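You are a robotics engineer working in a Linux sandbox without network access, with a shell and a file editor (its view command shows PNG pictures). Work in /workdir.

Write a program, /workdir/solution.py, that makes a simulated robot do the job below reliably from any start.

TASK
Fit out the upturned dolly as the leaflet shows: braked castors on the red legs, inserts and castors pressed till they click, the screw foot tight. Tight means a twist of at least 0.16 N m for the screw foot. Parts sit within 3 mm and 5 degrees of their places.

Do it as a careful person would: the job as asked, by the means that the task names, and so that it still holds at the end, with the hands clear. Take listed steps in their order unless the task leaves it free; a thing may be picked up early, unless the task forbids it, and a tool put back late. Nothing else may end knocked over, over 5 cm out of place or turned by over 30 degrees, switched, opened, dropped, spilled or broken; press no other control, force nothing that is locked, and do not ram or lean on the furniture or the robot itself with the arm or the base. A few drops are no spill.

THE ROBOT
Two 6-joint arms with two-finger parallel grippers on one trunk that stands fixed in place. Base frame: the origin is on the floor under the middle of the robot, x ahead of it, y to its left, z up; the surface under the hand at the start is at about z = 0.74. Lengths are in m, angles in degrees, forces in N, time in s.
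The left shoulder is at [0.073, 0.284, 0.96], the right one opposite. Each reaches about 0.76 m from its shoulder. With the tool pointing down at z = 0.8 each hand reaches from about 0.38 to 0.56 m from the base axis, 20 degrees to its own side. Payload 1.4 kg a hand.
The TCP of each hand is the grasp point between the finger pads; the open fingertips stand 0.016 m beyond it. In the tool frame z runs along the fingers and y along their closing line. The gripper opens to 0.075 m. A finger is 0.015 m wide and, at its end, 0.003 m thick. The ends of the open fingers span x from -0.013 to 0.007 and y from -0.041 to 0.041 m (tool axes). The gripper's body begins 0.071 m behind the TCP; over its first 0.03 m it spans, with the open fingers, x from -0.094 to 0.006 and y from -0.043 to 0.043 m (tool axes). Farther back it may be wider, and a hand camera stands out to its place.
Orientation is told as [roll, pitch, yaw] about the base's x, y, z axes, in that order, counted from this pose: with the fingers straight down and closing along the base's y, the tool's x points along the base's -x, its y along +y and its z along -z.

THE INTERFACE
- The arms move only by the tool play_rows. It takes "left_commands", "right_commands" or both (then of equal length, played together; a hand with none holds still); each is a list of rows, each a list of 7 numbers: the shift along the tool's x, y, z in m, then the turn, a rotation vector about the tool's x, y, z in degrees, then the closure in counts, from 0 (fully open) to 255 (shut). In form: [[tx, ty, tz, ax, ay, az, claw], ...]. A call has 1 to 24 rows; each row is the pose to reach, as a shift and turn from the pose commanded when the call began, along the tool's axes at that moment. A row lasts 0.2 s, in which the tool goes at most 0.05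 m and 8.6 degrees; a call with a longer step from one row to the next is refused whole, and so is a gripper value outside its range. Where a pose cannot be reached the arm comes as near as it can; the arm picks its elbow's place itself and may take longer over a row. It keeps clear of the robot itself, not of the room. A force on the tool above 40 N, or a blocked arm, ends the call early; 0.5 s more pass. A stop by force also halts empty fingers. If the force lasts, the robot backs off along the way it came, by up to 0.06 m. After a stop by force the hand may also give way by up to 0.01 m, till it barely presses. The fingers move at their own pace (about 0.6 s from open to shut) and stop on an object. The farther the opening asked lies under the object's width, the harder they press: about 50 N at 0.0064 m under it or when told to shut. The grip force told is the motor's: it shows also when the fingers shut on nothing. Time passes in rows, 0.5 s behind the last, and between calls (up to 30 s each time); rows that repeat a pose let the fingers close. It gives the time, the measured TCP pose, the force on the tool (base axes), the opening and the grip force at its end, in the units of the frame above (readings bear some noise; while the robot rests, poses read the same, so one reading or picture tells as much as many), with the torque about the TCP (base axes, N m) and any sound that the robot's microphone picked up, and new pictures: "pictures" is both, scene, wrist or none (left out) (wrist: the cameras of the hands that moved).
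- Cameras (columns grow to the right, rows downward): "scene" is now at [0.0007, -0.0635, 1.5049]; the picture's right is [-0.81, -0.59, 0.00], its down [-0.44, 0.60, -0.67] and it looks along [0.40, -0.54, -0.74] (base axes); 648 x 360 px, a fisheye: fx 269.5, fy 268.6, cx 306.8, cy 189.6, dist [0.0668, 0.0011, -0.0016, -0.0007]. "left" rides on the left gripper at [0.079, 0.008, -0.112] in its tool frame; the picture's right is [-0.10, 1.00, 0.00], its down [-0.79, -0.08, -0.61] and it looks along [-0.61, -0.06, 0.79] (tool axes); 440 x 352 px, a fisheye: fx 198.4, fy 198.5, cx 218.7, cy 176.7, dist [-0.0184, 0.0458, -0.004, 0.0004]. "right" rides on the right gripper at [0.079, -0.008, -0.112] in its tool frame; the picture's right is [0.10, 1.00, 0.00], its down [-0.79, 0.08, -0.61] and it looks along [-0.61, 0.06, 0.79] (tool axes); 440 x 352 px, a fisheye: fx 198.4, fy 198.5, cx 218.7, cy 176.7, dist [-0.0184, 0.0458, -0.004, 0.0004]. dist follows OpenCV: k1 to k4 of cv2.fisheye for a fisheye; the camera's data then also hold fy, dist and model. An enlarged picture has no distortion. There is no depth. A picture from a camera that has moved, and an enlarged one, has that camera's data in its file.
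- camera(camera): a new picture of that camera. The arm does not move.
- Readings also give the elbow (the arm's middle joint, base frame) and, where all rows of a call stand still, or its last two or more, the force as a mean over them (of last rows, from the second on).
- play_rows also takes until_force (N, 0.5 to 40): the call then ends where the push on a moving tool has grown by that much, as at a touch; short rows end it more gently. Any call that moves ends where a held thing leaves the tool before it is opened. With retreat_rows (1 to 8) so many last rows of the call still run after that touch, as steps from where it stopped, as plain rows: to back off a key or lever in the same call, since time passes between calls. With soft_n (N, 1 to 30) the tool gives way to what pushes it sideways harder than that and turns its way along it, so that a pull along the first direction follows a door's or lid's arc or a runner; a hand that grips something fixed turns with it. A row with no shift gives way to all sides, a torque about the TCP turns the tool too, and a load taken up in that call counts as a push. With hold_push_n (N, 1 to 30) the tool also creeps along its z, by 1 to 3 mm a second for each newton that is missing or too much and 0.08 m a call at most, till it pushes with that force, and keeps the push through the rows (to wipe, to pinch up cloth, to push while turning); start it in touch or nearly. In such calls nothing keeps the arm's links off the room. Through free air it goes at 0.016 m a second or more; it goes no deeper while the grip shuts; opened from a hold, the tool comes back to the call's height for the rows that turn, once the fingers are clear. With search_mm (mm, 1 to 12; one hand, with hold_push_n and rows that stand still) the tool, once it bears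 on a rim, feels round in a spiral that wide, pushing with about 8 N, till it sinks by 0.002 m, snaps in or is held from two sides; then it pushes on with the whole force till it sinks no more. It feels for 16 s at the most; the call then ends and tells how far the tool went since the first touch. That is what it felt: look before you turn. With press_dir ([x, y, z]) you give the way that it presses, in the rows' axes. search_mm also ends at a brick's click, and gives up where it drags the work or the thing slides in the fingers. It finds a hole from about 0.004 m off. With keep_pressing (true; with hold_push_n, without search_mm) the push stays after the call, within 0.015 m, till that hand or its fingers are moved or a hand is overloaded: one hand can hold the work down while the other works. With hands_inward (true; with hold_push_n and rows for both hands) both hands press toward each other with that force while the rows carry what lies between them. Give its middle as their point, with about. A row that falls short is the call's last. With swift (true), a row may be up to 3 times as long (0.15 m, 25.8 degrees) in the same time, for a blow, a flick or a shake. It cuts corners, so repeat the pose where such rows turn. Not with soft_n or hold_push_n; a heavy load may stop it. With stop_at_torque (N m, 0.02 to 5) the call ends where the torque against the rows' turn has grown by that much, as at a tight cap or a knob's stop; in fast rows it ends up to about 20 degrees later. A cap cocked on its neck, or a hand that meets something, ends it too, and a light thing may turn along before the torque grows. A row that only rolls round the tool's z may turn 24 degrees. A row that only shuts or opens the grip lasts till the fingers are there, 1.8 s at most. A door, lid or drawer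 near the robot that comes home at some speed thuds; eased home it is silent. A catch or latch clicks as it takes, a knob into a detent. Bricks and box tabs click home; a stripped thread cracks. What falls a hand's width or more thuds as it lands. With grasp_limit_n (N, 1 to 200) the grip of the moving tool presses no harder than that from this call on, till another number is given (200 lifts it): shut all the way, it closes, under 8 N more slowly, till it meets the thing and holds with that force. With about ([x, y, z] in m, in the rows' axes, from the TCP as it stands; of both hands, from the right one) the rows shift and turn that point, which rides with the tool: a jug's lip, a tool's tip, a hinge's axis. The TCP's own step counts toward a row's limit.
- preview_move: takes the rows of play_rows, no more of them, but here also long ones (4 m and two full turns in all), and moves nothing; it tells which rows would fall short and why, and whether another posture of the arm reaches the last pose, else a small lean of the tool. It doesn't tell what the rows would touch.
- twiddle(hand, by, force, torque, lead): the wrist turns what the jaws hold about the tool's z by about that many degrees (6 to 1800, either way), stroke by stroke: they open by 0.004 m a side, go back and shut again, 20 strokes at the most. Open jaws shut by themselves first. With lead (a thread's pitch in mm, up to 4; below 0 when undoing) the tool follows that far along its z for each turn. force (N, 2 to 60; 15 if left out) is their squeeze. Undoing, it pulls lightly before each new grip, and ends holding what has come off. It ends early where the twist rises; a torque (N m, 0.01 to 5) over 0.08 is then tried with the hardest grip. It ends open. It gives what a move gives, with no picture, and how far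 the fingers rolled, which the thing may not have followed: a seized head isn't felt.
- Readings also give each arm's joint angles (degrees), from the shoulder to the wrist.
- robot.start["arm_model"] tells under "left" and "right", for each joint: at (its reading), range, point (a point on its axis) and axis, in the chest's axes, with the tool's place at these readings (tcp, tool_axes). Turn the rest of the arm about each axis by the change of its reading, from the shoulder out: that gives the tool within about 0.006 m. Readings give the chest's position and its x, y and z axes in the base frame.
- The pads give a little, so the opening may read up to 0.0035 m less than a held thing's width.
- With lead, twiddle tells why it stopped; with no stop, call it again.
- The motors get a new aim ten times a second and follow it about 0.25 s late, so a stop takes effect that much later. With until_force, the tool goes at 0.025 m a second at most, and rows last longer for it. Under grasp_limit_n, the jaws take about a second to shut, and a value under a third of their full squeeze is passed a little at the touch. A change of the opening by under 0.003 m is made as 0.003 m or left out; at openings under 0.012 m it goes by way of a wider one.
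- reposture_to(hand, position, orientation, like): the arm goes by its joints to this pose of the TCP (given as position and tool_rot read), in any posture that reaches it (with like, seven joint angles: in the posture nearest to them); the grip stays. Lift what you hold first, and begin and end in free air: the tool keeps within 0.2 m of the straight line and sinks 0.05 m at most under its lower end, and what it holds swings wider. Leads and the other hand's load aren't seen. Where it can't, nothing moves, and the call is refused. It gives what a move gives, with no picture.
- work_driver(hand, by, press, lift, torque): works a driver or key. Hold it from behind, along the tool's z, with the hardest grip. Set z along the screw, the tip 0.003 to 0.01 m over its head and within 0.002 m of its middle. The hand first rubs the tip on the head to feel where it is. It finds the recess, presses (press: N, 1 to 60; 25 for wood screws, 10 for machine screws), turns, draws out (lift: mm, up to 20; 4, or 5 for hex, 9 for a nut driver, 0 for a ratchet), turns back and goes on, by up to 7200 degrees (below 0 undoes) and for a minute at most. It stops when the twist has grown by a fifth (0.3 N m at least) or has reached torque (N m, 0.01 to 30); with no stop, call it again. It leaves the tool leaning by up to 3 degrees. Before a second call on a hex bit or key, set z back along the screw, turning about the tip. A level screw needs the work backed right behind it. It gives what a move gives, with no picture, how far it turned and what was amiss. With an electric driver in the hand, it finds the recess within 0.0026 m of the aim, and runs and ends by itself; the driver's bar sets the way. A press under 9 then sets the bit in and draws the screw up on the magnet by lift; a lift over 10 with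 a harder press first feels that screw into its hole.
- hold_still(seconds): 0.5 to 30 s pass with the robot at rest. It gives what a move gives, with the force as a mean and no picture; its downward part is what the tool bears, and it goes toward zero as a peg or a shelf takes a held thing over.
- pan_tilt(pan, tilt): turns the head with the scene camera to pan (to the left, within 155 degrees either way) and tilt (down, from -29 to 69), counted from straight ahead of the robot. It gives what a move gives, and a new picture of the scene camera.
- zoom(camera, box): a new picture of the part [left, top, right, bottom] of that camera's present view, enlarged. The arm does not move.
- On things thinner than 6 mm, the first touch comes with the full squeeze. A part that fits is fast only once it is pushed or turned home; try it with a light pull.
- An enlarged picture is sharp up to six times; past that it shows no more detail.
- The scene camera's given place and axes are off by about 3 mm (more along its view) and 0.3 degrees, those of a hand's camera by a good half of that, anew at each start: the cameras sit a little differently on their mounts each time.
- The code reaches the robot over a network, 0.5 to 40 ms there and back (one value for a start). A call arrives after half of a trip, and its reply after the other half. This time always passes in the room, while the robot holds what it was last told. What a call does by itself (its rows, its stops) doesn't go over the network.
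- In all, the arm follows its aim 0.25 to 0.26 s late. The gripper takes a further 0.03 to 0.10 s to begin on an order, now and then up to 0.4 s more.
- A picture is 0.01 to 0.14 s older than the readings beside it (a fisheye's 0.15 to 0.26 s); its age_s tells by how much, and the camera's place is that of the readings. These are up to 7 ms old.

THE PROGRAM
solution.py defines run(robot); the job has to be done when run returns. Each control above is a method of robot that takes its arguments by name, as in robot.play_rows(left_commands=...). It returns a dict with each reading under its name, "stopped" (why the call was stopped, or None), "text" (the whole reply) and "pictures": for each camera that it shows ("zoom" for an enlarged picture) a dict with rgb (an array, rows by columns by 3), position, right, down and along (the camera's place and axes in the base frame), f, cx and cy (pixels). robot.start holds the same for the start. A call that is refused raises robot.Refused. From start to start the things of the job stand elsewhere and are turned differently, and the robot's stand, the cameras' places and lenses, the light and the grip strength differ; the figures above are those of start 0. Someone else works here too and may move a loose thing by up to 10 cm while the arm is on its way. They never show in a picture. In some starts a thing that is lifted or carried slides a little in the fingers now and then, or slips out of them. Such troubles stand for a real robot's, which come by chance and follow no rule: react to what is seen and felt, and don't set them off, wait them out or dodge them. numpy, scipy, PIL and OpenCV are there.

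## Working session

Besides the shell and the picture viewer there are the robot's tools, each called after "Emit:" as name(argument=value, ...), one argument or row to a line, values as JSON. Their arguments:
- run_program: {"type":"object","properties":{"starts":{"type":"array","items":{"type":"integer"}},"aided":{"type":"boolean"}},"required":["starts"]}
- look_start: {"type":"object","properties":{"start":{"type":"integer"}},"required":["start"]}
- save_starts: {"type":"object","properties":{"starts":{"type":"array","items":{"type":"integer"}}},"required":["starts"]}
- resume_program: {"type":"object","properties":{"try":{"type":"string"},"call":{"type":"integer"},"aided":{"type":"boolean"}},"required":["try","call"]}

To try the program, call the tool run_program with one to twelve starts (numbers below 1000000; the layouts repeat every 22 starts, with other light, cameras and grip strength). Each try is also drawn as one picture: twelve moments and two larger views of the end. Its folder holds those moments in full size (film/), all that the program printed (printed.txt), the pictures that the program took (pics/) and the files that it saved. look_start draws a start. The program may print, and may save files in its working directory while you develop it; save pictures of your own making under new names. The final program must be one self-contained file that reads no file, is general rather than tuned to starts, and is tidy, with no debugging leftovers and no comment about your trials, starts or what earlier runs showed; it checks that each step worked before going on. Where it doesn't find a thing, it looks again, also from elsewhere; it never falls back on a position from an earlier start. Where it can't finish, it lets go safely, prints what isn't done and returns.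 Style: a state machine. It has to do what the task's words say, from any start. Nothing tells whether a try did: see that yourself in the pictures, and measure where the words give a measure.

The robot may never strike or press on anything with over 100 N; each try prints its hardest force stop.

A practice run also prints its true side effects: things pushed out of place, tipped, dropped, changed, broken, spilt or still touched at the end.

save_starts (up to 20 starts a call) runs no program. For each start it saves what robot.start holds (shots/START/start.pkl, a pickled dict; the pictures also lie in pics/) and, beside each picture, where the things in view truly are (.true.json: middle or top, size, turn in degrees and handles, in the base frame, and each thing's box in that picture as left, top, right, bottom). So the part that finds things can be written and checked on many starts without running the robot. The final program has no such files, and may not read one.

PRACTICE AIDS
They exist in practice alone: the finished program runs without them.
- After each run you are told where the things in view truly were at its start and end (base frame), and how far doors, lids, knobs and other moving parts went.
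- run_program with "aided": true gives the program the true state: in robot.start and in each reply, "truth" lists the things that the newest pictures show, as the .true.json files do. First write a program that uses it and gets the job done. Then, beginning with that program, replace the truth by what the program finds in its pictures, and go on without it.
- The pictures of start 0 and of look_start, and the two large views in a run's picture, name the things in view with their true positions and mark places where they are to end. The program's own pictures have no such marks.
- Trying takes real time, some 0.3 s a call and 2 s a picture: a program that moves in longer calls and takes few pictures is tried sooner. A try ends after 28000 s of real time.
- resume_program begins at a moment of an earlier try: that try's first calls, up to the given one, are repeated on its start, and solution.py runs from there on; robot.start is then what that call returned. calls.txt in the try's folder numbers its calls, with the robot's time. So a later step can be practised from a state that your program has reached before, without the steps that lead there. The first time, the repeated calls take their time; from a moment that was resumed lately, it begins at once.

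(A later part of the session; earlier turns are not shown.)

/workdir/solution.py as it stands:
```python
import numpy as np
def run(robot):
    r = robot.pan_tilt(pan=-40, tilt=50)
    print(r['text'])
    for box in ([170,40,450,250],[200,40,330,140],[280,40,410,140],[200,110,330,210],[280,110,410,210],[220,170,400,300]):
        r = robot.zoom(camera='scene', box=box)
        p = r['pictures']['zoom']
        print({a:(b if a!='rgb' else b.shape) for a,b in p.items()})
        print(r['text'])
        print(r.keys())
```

View /tmp/a.png

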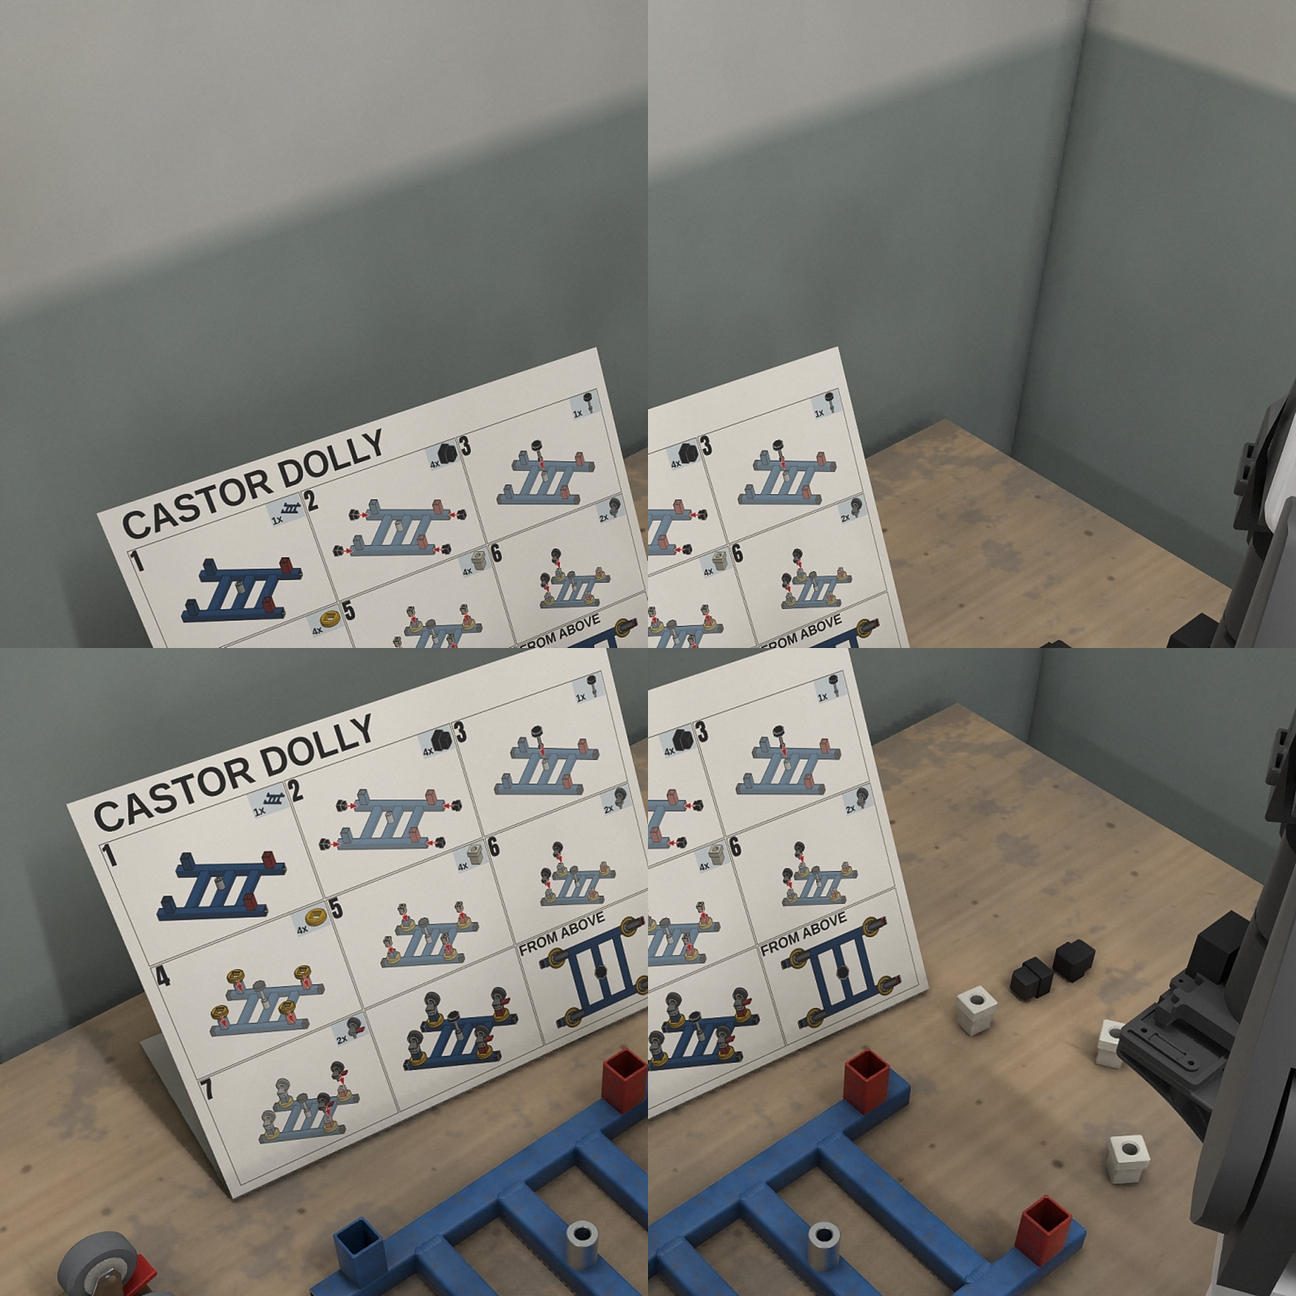

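View /workdir/runs/003_start1/pics/007_zoom.png

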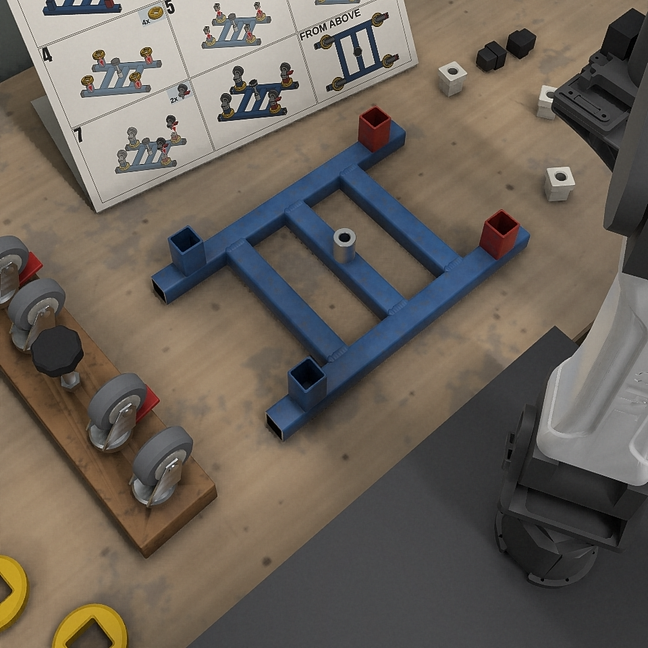

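```bash
cd /workdir; python3 - <<'EOF'
import json,pickle,numpy as np
for i in range(20):
    t=json.load(open(f'shots/{i}/pics/000_scene.true.json'))['things']
    d=pickle.load(open(f'shots/{i}/start.pkl','rb'))
    print(i,'L',np.round(d['left_position'],2),'R',np.round(d['right_position'],2),d['right_tool_rot'],d['chest position'], 'ztab',t[0]['foot_top_z'][0])
    for n in ('end buffer','leg insert','bumper ring','plain castor','braked castor'):
        print('   ',n[:7],' '.join(f"({a['centre'][0]:.2f},{a['centre'][1]:.2f},{a['yaw']:.0f})" for a in t if a['name']==n))
EOF
```

```text
0 L [ 0.27 -0.02  0.97] R [ 0.16 -0.55  1.  ] [-0.6, 0.1, 0.0] [-0.0002, 0.0002, 0.96] ztab 0.74
    end buf (0.26,-0.70,-86) (0.26,-0.76,106) (0.37,-0.75,-70) (0.49,-0.72,65)
    leg ins (0.31,-0.70,-91) (0.22,-0.60,-118) (0.36,-0.62,-74) (0.31,-0.62,-70)
    bumper  (0.23,0.02,-99) (0.33,0.03,-79) (0.42,-0.02,-94) (0.56,0.01,-68)
    plain c (0.24,-0.12,-97) (0.42,-0.14,-97)
    braked  (0.30,-0.13,-97) (0.49,-0.15,-97)
1 L [0.32 0.35 0.97] R [ 0.16 -0.54  0.96] [-0.6, 0.2, -0.1] [-0.0, 0.0001, 0.96] ztab 0.74
    end buf (0.25,-0.75,-110) (0.30,-0.75,83) (0.47,-0.77,-92) (0.47,-0.72,83)
    leg ins (0.22,-0.69,-112) (0.29,-0.63,-125) (0.48,-0.65,-99) (0.38,-0.71,-59)
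    bumper  (0.24,-0.02,-85) (0.32,0.02,-83) (0.42,0.02,-108) (0.54,-0.01,-83)
    plain c (0.30,-0.13,-87) (0.48,-0.12,-87)
    braked  (0.36,-0.13,-87) (0.54,-0.12,-87)
2 L [ 0.27 -0.03  0.97] R [ 0.16 -0.55  0.97] [-0.7, -0.1, -0.1] [0.0, 0.0, 0.96] ztab 0.74
    end buf (0.25,-0.73,-96) (0.31,-0.71,75) (0.38,-0.77,-115) (0.55,-0.72,54)
    leg ins (0.38,-0.70,-80) (0.29,-0.66,-108) (0.38,-0.61,-67) (0.45,-0.67,-81)
    bumper  (0.23,0.01,-83) (0.32,0.00,-114) (0.42,-0.02,-90) (0.56,-0.04,-94)
    plain c (0.26,-0.17,-83) (0.44,-0.14,-83)
    braked  (0.32,-0.16,-83) (0.51,-0.14,-83)
3 L [ 0.27 -0.02  0.96] R [ 0.16 -0.54  0.99] [-0.3, 0.0, -0.1] [0.0001, -0.0001, 0.9601] ztab 0.74
    end buf (0.23,-0.71,-70) (0.34,-0.79,73) (0.34,-0.72,-112) (0.45,-0.73,116)
    leg ins (0.29,-0.61,-120) (0.22,-0.63,-70) (0.35,-0.65,-111) (0.48,-0.66,-80)
    bumper  (0.25,0.01,-92) (0.33,0.02,-81) (0.43,0.01,-92) (0.58,-0.11,-111)
    plain c (0.24,-0.14,-85) (0.43,-0.13,-85)
    braked  (0.30,-0.14,-85) (0.49,-0.13,-85)
4 L [ 0.27 -0.05  0.97] R [ 0.19 -0.63  0.97] [-0.5, 0.0, -0.1] [0.0, 0.0001, 0.9598] ztab 0.74
    end buf (0.25,-0.71,-95) (0.41,-0.79,74) (0.34,-0.77,-113) (0.47,-0.66,88)
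    leg ins (0.22,-0.65,-119) (0.23,-0.54,-117) (0.33,-0.59,-76) (0.50,-0.59,-116)
    bumper  (0.23,0.02,-85) (0.32,0.01,-113) (0.41,-0.03,-95) (0.55,-0.06,-118)
    plain c (0.23,-0.18,-87) (0.41,-0.17,-87)
    braked  (0.29,-0.18,-87) (0.48,-0.17,-87)
5 L [ 0.27 -0.03  0.99] R [ 0.19 -0.62  0.96] [-0.3, 0.0, -0.1] [-0.0, 0.0001, 0.9601] ztab 0.74
    end buf (0.26,-0.72,-103) (0.31,-0.75,94) (0.36,-0.70,-104) (0.42,-0.71,70)
    leg ins (0.25,-0.63,-71) (0.33,-0.61,-79) (0.44,-0.60,-107) (0.54,-0.57,-54)
    bumper  (0.24,-0.01,-119) (0.34,-0.02,-95) (0.43,-0.05,-88) (0.58,-0.07,-73)
    plain c (0.24,-0.15,-93) (0.43,-0.16,-93)
    braked  (0.30,-0.16,-93) (0.49,-0.17,-93)
6 L [ 0.27 -0.03  0.97] R [ 0.19 -0.63  0.96] [-0.5, 0.4, -0.2] [-0.0, 0.0001, 0.96] ztab 0.74
    end buf (0.26,-0.77,-109) (0.31,-0.77,74) (0.37,-0.72,-105) (0.42,-0.73,50)
    leg ins (0.22,-0.52,-125) (0.32,-0.58,-99) (0.44,-0.61,-115) (0.50,-0.62,-81)
    bumper  (0.23,0.01,-99) (0.32,0.03,-65) (0.42,0.03,-63) (0.61,-0.06,-107)
    plain c (0.23,-0.17,-80) (0.41,-0.14,-80)
    braked  (0.29,-0.16,-80) (0.47,-0.13,-80)
7 L [0.32 0.35 0.96] R [ 0.16 -0.55  1.  ] [-0.4, 0.5, -0.2] [-0.0, -0.0, 0.9602] ztab 0.74
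    end buf (0.22,-0.72,-90) (0.30,-0.73,82) (0.48,-0.69,-124) (0.42,-0.70,51)
    leg ins (0.37,-0.60,-103) (0.27,-0.68,-86) (0.27,-0.60,-72) (0.53,-0.67,-80)
    bumper  (0.23,-0.03,-104) (0.31,0.00,-99) (0.40,0.02,-85) (0.53,0.03,-63)
    plain c (0.34,-0.12,-88) (0.53,-0.12,-88)
    braked  (0.40,-0.12,-88) (0.59,-0.12,-88)
8 L [ 0.27 -0.01  0.96] R [ 0.16 -0.54  1.  ] [-0.4, -0.1, 0.0] [-0.0, 0.0001, 0.9601] ztab 0.74
    end buf (0.24,-0.73,-64) (0.30,-0.72,110) (0.32,-0.77,-79) (0.41,-0.72,90)
    leg ins (0.27,-0.58,-92) (0.31,-0.64,-84) (0.41,-0.61,-74) (0.41,-0.66,-90)
    bumper  (0.24,-0.02,-100) (0.33,0.01,-90) (0.41,0.03,-92) (0.51,-0.03,-100)
    plain c (0.25,-0.13,-90) (0.44,-0.13,-90)
    braked  (0.31,-0.13,-90) (0.50,-0.13,-90)
9 L [0.32 0.35 0.96] R [ 0.19 -0.63  0.96] [-0.6, 0.3, -0.1] [-0.0001, -0.0, 0.96] ztab 0.74
    end buf (0.23,-0.74,-95) (0.40,-0.79,63) (0.27,-0.61,-93) (0.31,-0.75,71)
    leg ins (0.20,-0.63,-103) (0.25,-0.67,-93) (0.45,-0.60,-73) (0.38,-0.69,-60)
    bumper  (0.22,0.02,-100) (0.34,-0.00,-83) (0.42,-0.02,-88) (0.63,-0.05,-72)
    plain c (0.22,-0.16,-86) (0.41,-0.15,-86)
    braked  (0.29,-0.16,-86) (0.47,-0.14,-86)
10 L [ 0.27 -0.05  0.97] R [ 0.16 -0.54  0.96] [-0.6, 0.5, -0.1] [0.0001, -0.0, 0.96] ztab 0.74
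    end buf (0.21,-0.72,-72) (0.26,-0.77,101) (0.32,-0.72,-77) (0.53,-0.72,59)
    leg ins (0.35,-0.58,-90) (0.22,-0.67,-128) (0.30,-0.66,-96) (0.38,-0.67,-55)
    bumper  (0.23,-0.02,-108) (0.32,-0.01,-86) (0.42,0.01,-84) (0.61,-0.08,-120)
    plain c (0.24,-0.13,-97) (0.42,-0.15,-97)
    braked  (0.30,-0.14,-97) (0.48,-0.16,-97)
11 L [ 0.27 -0.05  0.97] R [ 0.16 -0.54  1.  ] [-0.7, 0.3, 0.1] [-0.0, 0.0002, 0.96] ztab 0.74
    end buf (0.21,-0.71,-77) (0.27,-0.76,115) (0.37,-0.71,-72) (0.49,-0.72,55)
    leg ins (0.22,-0.64,-100) (0.34,-0.61,-87) (0.41,-0.60,-103) (0.50,-0.62,-57)
    bumper  (0.24,-0.07,-87) (0.32,-0.03,-113) (0.41,0.01,-94) (0.55,-0.03,-49)
    plain c (0.25,-0.18,-90) (0.44,-0.18,-90)
    braked  (0.32,-0.18,-90) (0.50,-0.18,-90)
12 L [ 0.27 -0.02  0.96] R [ 0.24 -0.37  1.03] [-0.1, 0.4, -0.1] [0.0, -0.0001, 0.96] ztab 0.74
    end buf (0.24,-0.71,-97) (0.37,-0.79,72) (0.32,-0.77,-102) (0.31,-0.72,79)
    leg ins (0.27,-0.59,-121) (0.39,-0.71,-68) (0.27,-0.65,-56) (0.43,-0.64,-59)
    bumper  (0.23,0.02,-85) (0.31,-0.03,-88) (0.40,0.01,-114) (0.54,-0.02,-56)
    plain c (0.23,-0.15,-86) (0.41,-0.14,-86)
    braked  (0.29,-0.15,-86) (0.47,-0.13,-86)
13 L [ 0.27 -0.01  0.96] R [ 0.19 -0.63  0.96] [-0.4, -0.2, -0.1] [0.0, -0.0001, 0.9602] ztab 0.74
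    end buf (0.33,-0.60,-109) (0.25,-0.71,104) (0.38,-0.76,-96) (0.46,-0.75,92)
    leg ins (0.33,-0.73,-70) (0.28,-0.60,-87) (0.47,-0.61,-78) (0.42,-0.70,-65)
    bumper  (0.24,-0.00,-107) (0.34,0.01,-89) (0.42,-0.02,-75) (0.61,-0.10,-100)
    plain c (0.26,-0.14,-87) (0.44,-0.13,-87)
    braked  (0.32,-0.14,-87) (0.51,-0.13,-87)
14 L [ 0.27 -0.01  0.97] R [ 0.26 -0.35  0.99] [0.1, -0.1, 0.4] [0.0, 0.0001, 0.9599] ztab 0.74
    end buf (0.26,-0.71,-77) (0.35,-0.61,67) (0.34,-0.77,-111) (0.35,-0.70,68)
    leg ins (0.23,-0.58,-93) (0.29,-0.58,-76) (0.36,-0.66,-87) (0.55,-0.58,-80)
    bumper  (0.24,-0.03,-110) (0.34,-0.01,-83) (0.42,0.00,-106) (0.57,-0.01,-52)
    plain c (0.25,-0.15,-88) (0.43,-0.15,-88)
    braked  (0.31,-0.15,-88) (0.50,-0.15,-88)
15 L [ 0.27 -0.01  0.97] R [ 0.16 -0.54  1.  ] [-0.5, -0.2, 0.0] [-0.0001, -0.0001, 0.9601] ztab 0.74
    end buf (0.24,-0.72,-120) (0.30,-0.74,127) (0.49,-0.68,-90) (0.41,-0.78,55)
    leg ins (0.24,-0.67,-94) (0.30,-0.64,-97) (0.43,-0.60,-81) (0.44,-0.67,-121)
    bumper  (0.25,-0.01,-83) (0.34,0.03,-84) (0.42,0.03,-89) (0.58,-0.02,-58)
    plain c (0.23,-0.17,-77) (0.41,-0.13,-77)
    braked  (0.29,-0.16,-77) (0.47,-0.12,-77)
16 L [ 0.27 -0.    0.96] R [ 0.16 -0.55  0.96] [-0.5, 0.2, 0.0] [-0.0, 0.0, 0.9598] ztab 0.74
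    end buf (0.25,-0.71,-101) (0.30,-0.78,81) (0.33,-0.73,-75) (0.38,-0.77,83)
    leg ins (0.26,-0.59,-79) (0.37,-0.61,-104) (0.48,-0.63,-110) (0.43,-0.65,-57)
    bumper  (0.23,0.03,-116) (0.34,0.03,-85) (0.42,0.01,-87) (0.52,0.03,-100)
    plain c (0.28,-0.12,-90) (0.46,-0.12,-90)
    braked  (0.34,-0.13,-90) (0.52,-0.13,-90)
17 L [0.31 0.35 0.96] R [ 0.16 -0.54  0.96] [-0.7, 0.3, 0.0] [-0.0002, 0.0, 0.96] ztab 0.74
    end buf (0.24,-0.76,-63) (0.30,-0.77,74) (0.35,-0.73,-101) (0.46,-0.75,67)
    leg ins (0.22,-0.58,-106) (0.30,-0.70,-94) (0.29,-0.59,-107) (0.53,-0.52,-44)
    bumper  (0.24,-0.01,-94) (0.32,0.03,-99) (0.42,-0.01,-100) (0.51,0.01,-116)
    plain c (0.23,-0.12,-93) (0.41,-0.13,-93)
    braked  (0.29,-0.13,-93) (0.48,-0.13,-93)
18 L [0.32 0.35 0.96] R [ 0.16 -0.55  0.96] [-0.7, 0.1, 0.2] [-0.0001, -0.0001, 0.96] ztab 0.74
    end buf (0.25,-0.74,-104) (0.30,-0.72,74) (0.36,-0.61,-105) (0.47,-0.74,61)
    leg ins (0.21,-0.66,-87) (0.20,-0.53,-90) (0.48,-0.69,-117) (0.41,-0.60,-66)
    bumper  (0.24,0.00,-101) (0.34,0.02,-89) (0.42,0.01,-95) (0.58,-0.13,-88)
    plain c (0.24,-0.14,-86) (0.43,-0.12,-86)
    braked  (0.31,-0.13,-86) (0.49,-0.12,-86)
19 L [0.32 0.35 0.96] R [ 0.16 -0.55  0.99] [-0.2, 0.1, 0.0] [0.0, 0.0, 0.9601] ztab 0.74
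    end buf (0.22,-0.70,-80) (0.30,-0.79,71) (0.37,-0.74,-114) (0.43,-0.72,70)
    leg ins (0.26,-0.60,-95) (0.33,-0.59,-118) (0.44,-0.59,-62) (0.52,-0.56,-81)
    bumper  (0.23,0.02,-125) (0.33,0.01,-84) (0.42,-0.00,-81) (0.62,-0.04,-81)
    plain c (0.28,-0.12,-91) (0.47,-0.13,-91)
    braked  (0.34,-0.13,-91) (0.53,-0.13,-91)
```

```bash
mkdir -p /workdir/dev; cd /workdir/dev; cat > util.py <<'EOF'
import json, numpy as np, cv2
from PIL import Image
from scipy.spatial.transform import Rotation as Rot
np.set_printoptions(precision=4, suppress=True, linewidth=170)
def load(path):
    path=path.replace('.png','').replace('.json','')
    d=json.load(open(path+'.json'))
    for k in ('position','right','down','along','dist'):
        if k in d: d[k]=np.array(d[k])
    d['rgb']=np.array(Image.open(path+'.png').convert('RGB'))
    return d
def camR(p): 
    R=np.stack([p['right'],p['down'],p['along']],1); u,s,v=np.linalg.svd(R); return u@v
def ray(p,uv):
    uv=np.atleast_2d(np.array(uv,float))
    x=(uv[:,0]-p['cx'])/p['f']; y=(uv[:,1]-p['cy'])/p.get('fy',p['f'])
    if 'dist' in p:
        td=np.hypot(x,y); th=td.copy(); k=p['dist']
        for _ in range(10):
            t2=th*th; th=td/(1+t2*(k[0]+t2*(k[1]+t2*(k[2]+t2*k[3]))))
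        s=np.sin(th)/np.maximum(td,1e-9); d=np.stack([x*s,y*s,np.cos(th)],1)
    else:
        d=np.stack([x,y,np.ones_like(x)],1); d/=np.linalg.norm(d,axis=1,keepdims=True)
    return d@camR(p).T
def onz(p,uv,z):
    d=ray(p,uv); return p['position']+d*((z-p['position'][2])/d[:,2])[:,None]
def proj(p,X):
    c=(np.atleast_2d(X)-p['position'])@camR(p)
    if 'dist' in p:
        r=np.hypot(c[:,0],c[:,1]); th=np.arctan2(r,c[:,2]); k=p['dist']; t2=th*th
        s=th*(1+t2*(k[0]+t2*(k[1]+t2*(k[2]+t2*k[3]))))/np.maximum(r,1e-9)
    else: s=1/c[:,2]
    return np.stack([p['cx']+p['f']*c[:,0]*s,p['cy']+p.get('fy',p['f'])*c[:,1]*s],1)
def montage(ims,cols,out='/tmp/a.png',size=None,labels=None):
    ims=[np.array(Image.open(i).convert('RGB')) if isinstance(i,str) else i for i in ims]
    if size: ims=[cv2.resize(i,(size,int(i.shape[0]*size/i.shape[1])),interpolation=cv2.INTER_AREA if size<i.shape[1] else cv2.INTER_CUBIC) for i in ims]
    h=max(i.shape[0] for i in ims); w=max(i.shape[1] for i in ims); rows=(len(ims)+cols-1)//cols
    W=np.zeros((rows*h,cols*w,3),np.uint8)
    for k,i in enumerate(ims):
        i=i.copy()
        if labels: cv2.putText(i,str(labels[k]),(4,16),0,0.5,(255,255,0),1,cv2.LINE_AA)
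        W[(k//cols)*h:(k//cols)*h+i.shape[0],(k%cols)*w:(k%cols)*w+i.shape[1]]=i
    Image.fromarray(W).save(out)
EOF
python3 - <<'EOF'
from util import *
p=load('/workdir/runs/003_start1/pics/007_zoom')
print(onz(p,[(185,241),(374,116),(501,223),(307,374),(344,237)],0.795))
print(onz(p,[(57,349)],0.825))
p=load('/workdir/runs/003_start1/pics/002_zoom')
print(onz(p,[(190,464),(378,377)],0.74))
for z in (0.9,0.95,1.0): print(onz(p,[(120,300),(341,227)],z))
EOF
```

```text
[[ 0.4651 -0.271   0.795 ]
 [ 0.4687 -0.5188  0.795 ]
 [ 0.2857 -0.5179  0.795 ]
 [ 0.2845 -0.2721  0.795 ]
 [ 0.3711 -0.3904  0.795 ]]
[[ 0.4246 -0.1171  0.825 ]]
[[ 0.5918 -0.2405  0.74  ]
 [ 0.5351 -0.658   0.74  ]]
[[ 0.8902 -0.302   0.9   ]
 [ 0.8216 -0.803   0.9   ]]
[[ 0.8174 -0.281   0.95  ]
 [ 0.7545 -0.7404  0.95  ]]
[[ 0.7445 -0.26    1.    ]
 [ 0.6873 -0.6778  1.    ]]
```

```bash
cd /workdir/dev; cat > lib0.py <<'EOF'
import os, time, pickle
import numpy as np, cv2
from scipy.spatial.transform import Rotation as Rot
np.set_printoptions(precision=4, suppress=True, linewidth=170)
R0=np.diag([-1.,1,-1])
def rpy(r,p,y): return Rot.from_euler('xyz',[r,p,y],degrees=True).as_matrix()@R0
def tool(yaw,tilt=0,roll=0):
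    return Rot.from_euler('xyz',[roll,-tilt,yaw],degrees=True).as_matrix()@R0
class Arm:
    def __init__(s,robot,side):
        s.robot=robot; s.side=side; s.r=robot.start; s.claw=0
        s.cp,s.cR=s.pose()
    def pose(s):
        return np.array(s.r[s.side+'_position']), rpy(*s.r[s.side+'_tool_rot'])
    def play(s,rows,**kw):
        s.r=s.robot.play_rows(**{s.side+'_commands':[[float(x) for x in r] for r in rows]},**kw)
        return s.r
    def go(s,p,R,step=0.04,hold=1,**kw):
        while True:
            d=s.cR.T@(np.array(p)-s.cp); w=Rot.from_matrix(s.cR.T@R).as_rotvec(degrees=True)
            n=int(max(1,np.ceil(np.linalg.norm(d)/step),np.ceil(np.linalg.norm(w)/8)))
            m=min(n,24-hold)
            rows=[list(d*k/n)+list(w*k/n)+[s.claw] for k in range(1,m+1)]
            rows+=[rows[-1]]*hold
            r=s.play(rows,**kw)
            s.cp=s.cp+s.cR@d*m/n; s.cR=s.cR@Rot.from_rotvec(w*m/n,degrees=True).as_matrix()
            if m==n or r['stopped']: break
        mp,mR=s.pose()
        print('go',np.array(p),'err mm',np.round((mp-s.cp)*1000,1),'deg',np.round(Rot.from_matrix(mR@s.cR.T).as_rotvec(degrees=True),1),'q',r[s.side+'_joint angles'],'F',r[s.side+'_ft_force'],r['stopped'],'t',r['time'])
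        return r
    def zoom(s,box): return s.robot.zoom(camera=s.side,box=box)['pictures']['zoom']
EOF
cat > t1.py <<'EOF'
def run(robot):
    print(os.getcwd(), os.path.exists('/workdir/dev/util.py'), os.cpu_count())
    A=Arm(robot,'right')
    t0=time.time()
    r=A.go([0.33,-0.40,0.93],tool(0),pictures='wrist'); print(r['text'])
    A.zoom([70,0,370,220])
    A.go([0.47,-0.42,0.93],tool(0,25),pictures='wrist')
    A.zoom([100,20,340,200])
    A.go([0.40,-0.50,0.95],tool(0,-10),pictures='wrist')
    A.zoom([100,20,340,200])
    A.go([0.52,-0.56,0.95],tool(0,0),pictures='wrist')
    A.zoom([100,20,340,200])
    A.go([0.52,-0.45,0.95],tool(0,20),pictures='wrist')
    A.zoom([100,20,340,200])
    A.go([0.42,-0.68,0.88],tool(-45,0),pictures='wrist')
    A.zoom([120,20,320,200])
    A.go([0.42,-0.4,0.93],tool(0,0))
    A.go([0.42,-0.13,0.91],tool(0,0),pictures='wrist')
    A.zoom([120,20,320,200])
    A.go([0.42,-0.13,0.91],tool(90,0),pictures='wrist')
    A.zoom([100,20,340,200])
    A.go([0.32,0.0,0.86],tool(50,0),pictures='wrist')
    A.zoom([120,20,320,200])
    print('real',time.time()-t0)
EOF
cat lib0.py t1.py > ../solution.py
```

```text
(no output)
```

Emit:
run_program(
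  starts=[1],
)

```text
start 1: the program ran to its end; ended at 18 s after 19 calls; force stops 0; side effects: none; picture: runs/004_start1/film.png
truly, at the start (base frame, m): end buffer middle [0.246, -0.753, 0.752], turned -110.0 degrees; bumper ring middle [0.236, -0.017, 0.748], turned -85.0 degrees; end buffer middle [0.301, -0.751, 0.752], turned 83.0 degrees; bumper ring middle [0.317, 0.023, 0.748], turned -83.0 degrees; end buffer middle [0.469, -0.767, 0.752], turned -92.0 degrees; bumper ring middle [0.424, 0.024, 0.748], turned -108.0 degrees; end buffer middle [0.475, -0.719, 0.752], turned 83.0 degrees; bumper ring middle [0.538, -0.011, 0.748], turned -83.0 degrees; leg insert middle [0.216, -0.692, 0.756], turned -112.0 degrees; plain castor middle [0.296, -0.13, 0.792], turned -87.0 degrees; leg insert middle [0.294, -0.626, 0.756], turned -125.0 degrees; plain castor middle [0.482, -0.122, 0.792], turned -87.0 degrees; leg insert middle [0.477, -0.652, 0.756], turned -99.0 degrees; braked castor middle [0.359, -0.131, 0.792], turned -87.0 degrees; leg insert middle [0.378, -0.71, 0.756], turned -59.0 degrees; braked castor middle [0.544, -0.122, 0.792], turned -87.0 degrees
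truly, at the end (base frame, m): end buffer middle [0.246, -0.753, 0.752], turned -110.0 degrees; bumper ring middle [0.236, -0.017, 0.748], turned -85.0 degrees; end buffer middle [0.301, -0.751, 0.752], turned 83.0 degrees; bumper ring middle [0.317, 0.023, 0.748], turned -83.0 degrees; end buffer middle [0.469, -0.767, 0.752], turned -92.0 degrees; bumper ring middle [0.424, 0.024, 0.748], turned -108.0 degrees; end buffer middle [0.475, -0.719, 0.752], turned 83.0 degrees; bumper ring middle [0.538, -0.011, 0.748], turned -83.0 degrees; leg insert middle [0.216, -0.692, 0.756], turned -112.0 degrees; plain castor middle [0.296, -0.13, 0.792], turned -87.0 degrees; leg insert middle [0.294, -0.626, 0.756], turned -125.0 degrees; plain castor middle [0.482, -0.122, 0.792], turned -87.0 degrees; leg insert middle [0.477, -0.652, 0.756], turned -99.0 degrees; braked castor middle [0.359, -0.131, 0.792], turned -87.0 degrees; leg insert middle [0.378, -0.71, 0.756], turned -59.0 degrees; braked castor middle [0.544, -0.122, 0.792], turned -87.0 degrees
/workdir/runs/004_start1 True 2
go [ 0.33 -0.4   0.93] err mm [-1.   2.1  1.7] deg [ 0.1  0.1 -0. ] q [-17.4, 13.2, 0.0, 100.9, 66.1, 90.0, -17.4] F [-2.1, 0.9, -0.4] None t 1.9
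time: 1.9
left_position: [0.3172, 0.3483, 0.9659]
left_tool_rot: [0.6, -0.1, 0.4]
left_ft_force: [0.4, 0.2, -0.1]
left_ft_torque: [0.06, 0.01, -0.02]
left_width: 0.0751
left_finger_force: 0.1
left_joint angles: [-8.8, 7.1, 0.0, 100.3, 72.5, 90.6, -8.5]
left_elbow: [0.112, 0.3079, 1.222]
right_position: [0.329, -0.3979, 0.9317]
right_tool_rot: [0.1, 0.1, 0.0]
right_ft_force: [-2.1, 0.9, -0.4]
right_ft_torque: [0.05, 0.02, 0.0]
right_width: 0.0751
right_finger_force: 0.0
right_joint angles: [-17.4, 13.2, 0.0, 100.9, 66.1, 90.0, -17.4]
right_elbow: [0.1371, -0.3239, 1.2168]
right joints allow a turn about the tool's z of: [140.0, -100.0]
chest position: [-0.0, 0.0001, 0.96]
chest axes: [[1.0, 0.0001, 0.0], [-0.0001, 1.0, 0.0], [0.0, 0.0, 1.0]]
head pan, tilt: [-47.1, 68.8]
go [ 0.47 -0.42  0.93] err mm [-1.6  1.   1.5] deg [-0.   0.4  0.1] q [-17.4, 21.9, 0.0, 90.1, 44.4, 82.8, -16.0] F [0.1, -0.9, -0.1] None t 3.4
go [ 0.4  -0.5   0.95] err mm [ 7.4 11.5 -4.1] deg [ 0.2 -5.2  0.1] q [-25.0, 43.7, 0.0, 53.0, 87.7, 91.9, -25.0] F [-4.6, 3.8, -1.4] None t 5.0
go [ 0.52 -0.56  0.95] err mm [-105.4   68.    -4.9] deg [-0.2  3.7  0.1] q [-25.1, 44.9, 0.0, 50.9, 87.5, 91.8, -25.1] F [-2.2, 1.7, -0.4] None t 5.7
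go [ 0.52 -0.45  0.95] err mm [-101.1   64.4   -4.9] deg [-0.2  3.9  0.2] q [-13.4, 16.3, 0.0, 93.2, 54.8, 86.5, -13.2] F [2.7, -0.6, 0.6] None t 7.0
go [ 0.42 -0.68  0.88] err mm [-107.8   67.5    2.8] deg [-0.3  3.7  0.2] q [-49.4, 44.1, 0.0, 66.2, 71.9, 92.9, -4.5] F [-4.4, 4.7, -0.9] None t 9.2
go [ 0.42 -0.4   0.93] err mm [-102.    67.9   -0.2] deg [-0.4  3.7  0.1] q [-5.6, 11.4, 0.0, 104.3, 67.9, 90.8, -5.7] F [1.4, 0.0, -0.1] None t 11.5
go [ 0.42 -0.13  0.91] err mm [-101.6   66.6   -1.7] deg [-0.3  3.4  0. ] q [37.2, 28.9, 0.0, 85.3, 68.7, 88.2, 37.2] F [-1.7, -2.0, 0.5] None t 13.6
go [ 0.42 -0.13  0.91] err mm [-103.6   65.4   -1.8] deg [-0.5  4.  -0.1] q [46.3, 28.0, 0.0, 86.1, 69.0, 87.4, -43.6] F [2.3, 1.8, -0.1] None t 16.7
go [0.32 0.   0.86] err mm [-106.6   64.4    6.9] deg [-0.2  3.7  0.1] q [64.3, 42.4, 0.0, 72.9, 66.6, 86.8, 14.1] F [1.8, 2.9, 0.8] None t 18.4
real 26.755314350128174
```

```bash
cd /workdir/dev; ls ../runs/004_start1/pics | grep png | tr '\n' ' '; python3 - <<'EOF'
from util import *
import glob
f=sorted(glob.glob('/workdir/runs/004_start1/pics/*zoom.png'))
montage(f,3,labels=[x[-12:] for x in f])
EOF
```

```text
000_left.png 000_right.png 000_scene.png 001_right.png 002_zoom.png 003_right.png 004_zoom.png 005_right.png 006_zoom.png 007_right.png 009_zoom.png 010_right.png 011_zoom.png 012_right.png 013_zoom.png 016_right.png 017_zoom.png 018_right.png 020_zoom.png 021_right.png 022_zoom.png 
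```

View /tmp/a.png

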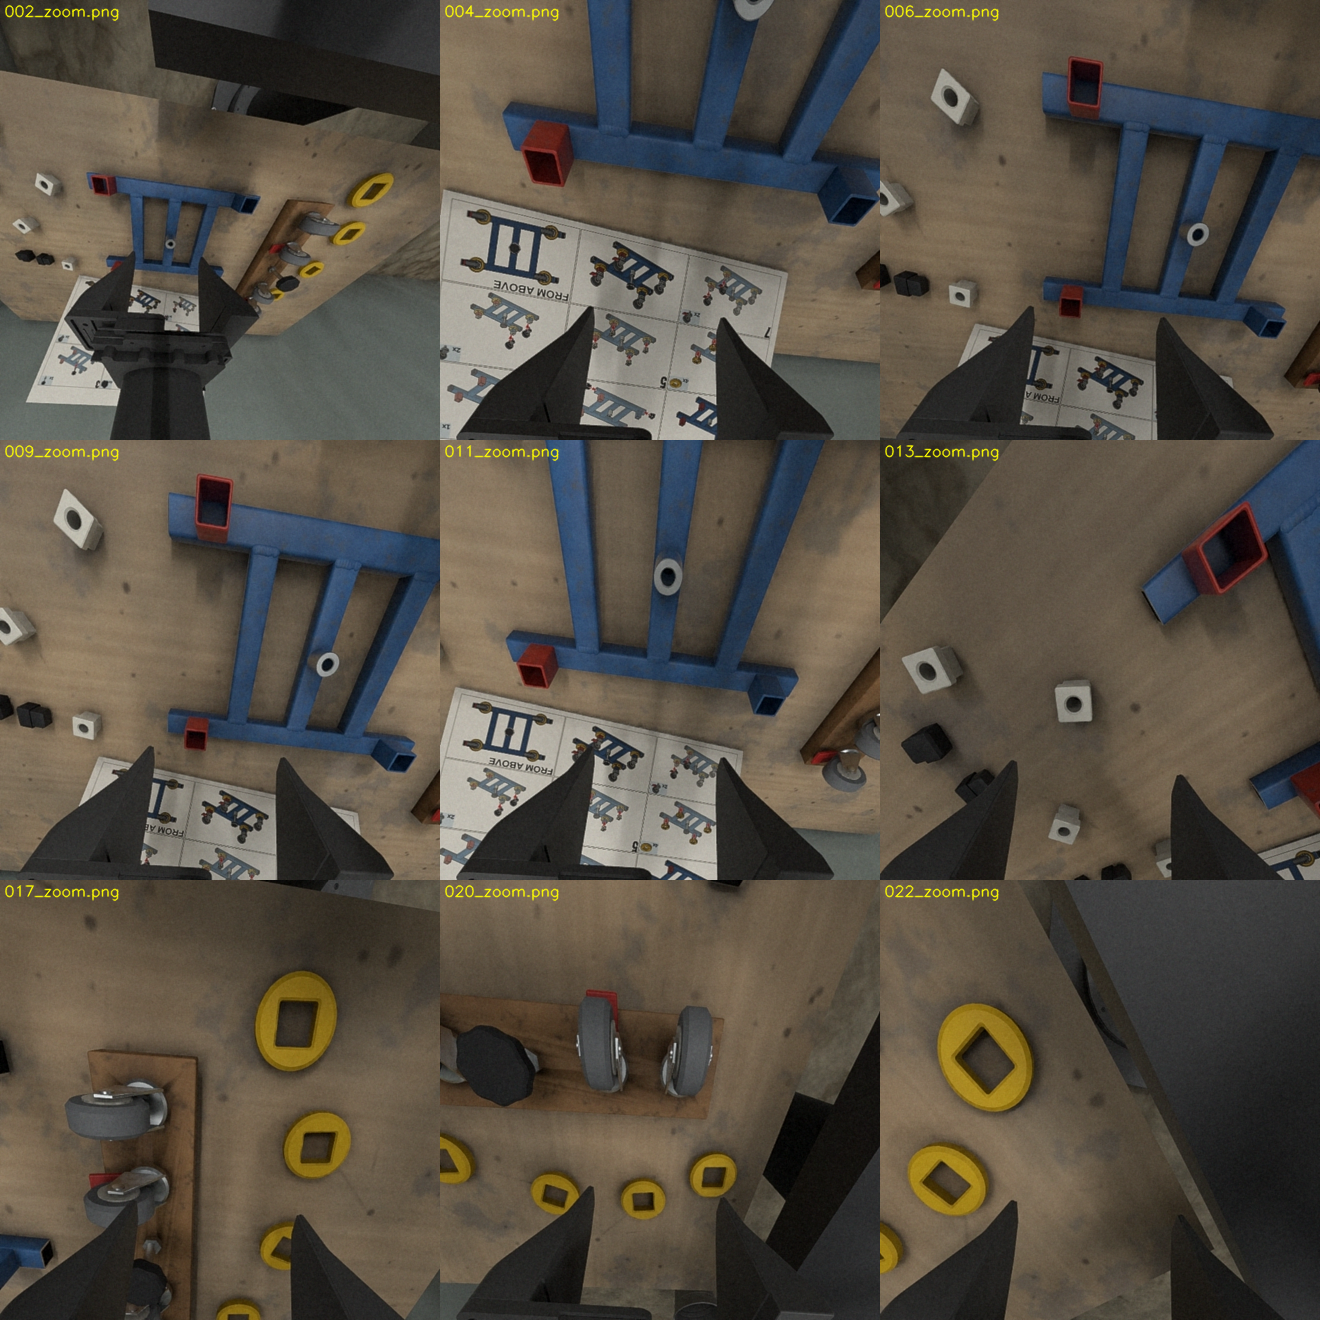

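```bash
cd /workdir/dev; cat > lib1.py <<'EOF'
import os, time, pickle
import numpy as np, cv2
from scipy.spatial.transform import Rotation as Rot
np.set_printoptions(precision=4, suppress=True, linewidth=170)
R0=np.diag([-1.,1,-1])
def rpy(r,p,y): return Rot.from_euler('xyz',[r,p,y],degrees=True).as_matrix()@R0
def tool(yaw,tilt=0,roll=0):
    return Rot.from_euler('xyz',[roll,-tilt,yaw],degrees=True).as_matrix()@R0
def rot(axis,deg): return Rot.from_rotvec(np.array(axis,float)*deg,degrees=True).as_matrix()
L1,L2,EL,L3,L4,TX=0.264,np.hypot(.245,.06),np.arctan2(.06,.245),0.074,0.1663,0.044
LO=np.array([-148,-88,2,-88,2,-118.]); HI=np.array([173,118,175,88,178,118.])
def ik(p,R,side='right'):
    b=np.array([0.06,-0.3 if side=='right' else 0.3,0.96])
    W=np.array(p)-L4*R[:,2]-TX*R[:,0]-b
    az=np.arctan2(W[1],W[0]); e=np.array([np.cos(az),np.sin(az),0]); n=np.array([-e[1],e[0],0])
    z=R[:,2]; s=np.arctan2(z@e,z[2])%(2*np.pi); lat=np.arcsin(z@n)
    r=W@e-0.02-L3*np.sin(s); h=W[2]-L3*np.cos(s)
    c=(r*r+h*h-L1*L1-L2*L2)/(2*L1*L2)
    if abs(c)>1: return None
    k=np.arccos(c); q2=np.arctan2(r,h)-np.arctan2(L2*np.sin(k),L1+L2*np.cos(k)); q4=k+EL
    a=e*np.cos(s)+np.array([0,0,-np.sin(s)])
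    q7=np.arctan2(R[:,1]@a,R[:,0]@a)
    q=np.degrees([az,q2,q4,s-q2-q4,np.pi/2+lat,-q7])
    return q
def fk(q,side='right'):
    az,q2,q4,q5,q6,q7=np.radians(q)
    b=np.array([0.06,-0.3 if side=='right' else 0.3,0.96])
    e=np.array([np.cos(az),np.sin(az),0]); n=np.array([-e[1],e[0],0]); u=np.array([0,0,1.])
    d=lambda a:e*np.sin(a)+u*np.cos(a)
    s=q2+q4+q5; W=b+0.02*e+L1*d(q2)+L2*d(q2+q4-EL)+L3*d(s)
    lat=q6-np.pi/2; z=d(s)*np.cos(lat)+n*np.sin(lat); a=e*np.cos(s)-u*np.sin(s); m=np.cross(z,a)
    x=a*np.cos(q7)+m*np.sin(q7); R=np.stack([x,np.cross(z,x),z],1)
    return W+L4*z+TX*x,R
class Arm:
    def __init__(s,robot,side):
        s.robot=robot; s.side=side; s.r=robot.start; s.claw=0
        s.cp,s.cR=s.pose(); s.log=[]
    def pose(s):
        return np.array(s.r[s.side+'_position']), rpy(*s.r[s.side+'_tool_rot'])
    def play(s,rows,**kw):
        s.r=s.robot.play_rows(**{s.side+'_commands':[[float(x) for x in r] for r in rows]},**kw)
        return s.r
    def go(s,p,R,step=0.04,hold=1,**kw):
        q=ik(p,R,s.side)
        if q is None or (q<LO+1).any() or (q>HI-1).any():
            print('UNREACHABLE',p,q); return None
        while True:
            d=s.cR.T@(np.array(p)-s.cp); w=Rot.from_matrix(s.cR.T@R).as_rotvec(degrees=True)
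            n=int(max(1,np.ceil(np.linalg.norm(d)/step),np.ceil(np.linalg.norm(w)/8)))
            m=min(n,24-hold)
            rows=[list(d*k/n)+list(w*k/n)+[s.claw] for k in range(1,m+1)]
            rows+=[rows[-1]]*hold
            r=s.play(rows,**kw)
            s.cp=s.cp+s.cR@d*m/n; s.cR=s.cR@Rot.from_rotvec(w*m/n,degrees=True).as_matrix()
            if m==n or r['stopped']: break
        mp,mR=s.pose()
        qm=ik(mp,mR,s.side)
        print('go',np.array(p),'err',np.round((mp-s.cp)*1000,1),np.round(Rot.from_matrix(mR@s.cR.T).as_rotvec(degrees=True),1),'dq',np.round(qm-q,2),'q',r[s.side+'_joint angles'],np.round(qm,1),'F',r[s.side+'_ft_force'],r['stopped'],'t',r['time'])
        return r
    def zoom(s,box): return s.robot.zoom(camera=s.side,box=[int(b) for b in box])['pictures']['zoom']
    def zoom_at(s,X,half=0.03):
        p,R=s.pose(); c=p+R@[0.079,-0.008,-0.112]
        al=np.array([-0.61,0.06,0.79]); al/=np.linalg.norm(al); ri=np.array([0.1,1,0.]); ri-=al*(ri@al); ri/=np.linalg.norm(ri)
        C=R@np.stack([ri,np.cross(al,ri),al],1); v=C.T@(np.array(X)-c)
        r=np.hypot(*v[:2]); th=np.arctan2(r,v[2]); u=np.array([218.7,176.7])+198.4*th*v[:2]/r
        h=max(20,198.4*half/np.linalg.norm(v))
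        return s.zoom([max(0,u[0]-h),max(0,u[1]-h),min(440,u[0]+h),min(352,u[1]+h)])
EOF
python3 - <<'EOF'
from lib1 import *
for p,e,qq in [([0.329,-0.3979,0.9317],[0.1,0.1,0],[-17.4, 13.2, 0.0, 100.9, 66.1, 90.0, -17.4]),([0.1573, -0.5465, 1.0031],[-0.6, 0.1, 0.0],[-59.9, 2.3, 0.0, 97.0, 80.2, 90.4, -59.9])]:
    q=ik(p,rpy(*e)); print(q,qq, fk(q)[0]-p, np.abs(fk(q)[1]-rpy(*e)).max())
print(ik([0.47,-0.42,0.93],tool(0,25)),[-17.4, 21.9, 0.0, 90.1, 44.4, 82.8, -16.0])
EOF
```

```text
[-17.4018  13.2041 100.8559  66.0653  90.0655 -17.4018] [-17.4, 13.2, 0.0, 100.9, 66.1, 90.0, -17.4] [ 0.  0. -0.] 6.349087922075114e-16
[-59.9511   2.317   97.0037  80.2099  89.613  -59.9532] [-59.9, 2.3, 0.0, 97.0, 80.2, 90.4, -59.9] [ 0. -0. -0.] 2.220446049250313e-16
[-17.5431  21.9486  90.4615  43.619   97.3186 -15.9874] [-17.4, 21.9, 0.0, 90.1, 44.4, 82.8, -16.0]
```

```bash
cd /workdir/dev; cat > t2.py <<'EOF'
def run(robot):
    A=Arm(robot,'right')
    t0=time.time()
    # buffer at .301,-.751 and insert at .294,-.626
    A.go([0.30,-0.72,0.90],tool(-60))
    A.go([0.31,-0.75,0.80],tool(-7),pictures='wrist',hold=2)
    A.zoom_at([0.301,-0.751,0.752],0.035)
    A.go([0.30,-0.76,0.80],tool(-97),pictures='wrist',hold=2)
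    A.zoom_at([0.301,-0.751,0.752],0.035)
    A.go([0.31,-0.63,0.81],tool(-20,15),pictures='wrist',hold=2)
    A.zoom_at([0.294,-0.626,0.756],0.035)
    # rail end, seen from outside
    A.go([0.31,-0.58,0.87],tool(30,0))
    A.go([0.29,-0.52,0.83],tool(60,0),pictures='wrist',hold=2)
    A.zoom_at([0.286,-0.53,0.77],0.05)
    A.go([0.39,-0.39,0.84],tool(0,10),pictures='wrist',hold=2)
    A.zoom_at([0.371,-0.39,0.78],0.035)
    A.go([0.29,-0.27,0.83],tool(-70,0),pictures='wrist',hold=2)
    A.zoom_at([0.285,-0.26,0.77],0.05)
    A.go([0.27,-0.2,0.9],tool(0,0))
    A.go([0.31,-0.12,0.87],tool(0,25),pictures='wrist',hold=2)
    A.zoom_at([0.296,-0.13,0.80],0.05)
    A.go([0.43,-0.12,0.87],tool(0,10),pictures='wrist',hold=2)
    A.zoom_at([0.359,-0.13,0.80],0.05)
    A.zoom_at([0.42,-0.118,0.80],0.05)
    A.go([0.39,-0.10,0.87],tool(90,20),pictures='wrist',hold=2)
    A.zoom_at([0.359,-0.13,0.80],0.05)
    A.zoom_at([0.42,-0.118,0.79],0.05)
    A.go([0.33,0.0,0.87],tool(50,10))
    A.go([0.32,0.03,0.80],tool(50,10),pictures='wrist',hold=2)
    A.zoom_at([0.317,0.023,0.75],0.04)
    A.go([0.33,0.0,0.92],tool(50,10))
    A.go([0.40,-0.4,0.92],tool(0,10))
    A.go([0.53,-0.55,0.88],tool(-10,25),pictures='wrist',hold=2)
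    A.zoom([170,90,270,190])
    A.zoom([120,40,320,200])
    print('real',time.time()-t0)
EOF
cat lib1.py t2.py > ../solution.py
```

```text
(no output)
```

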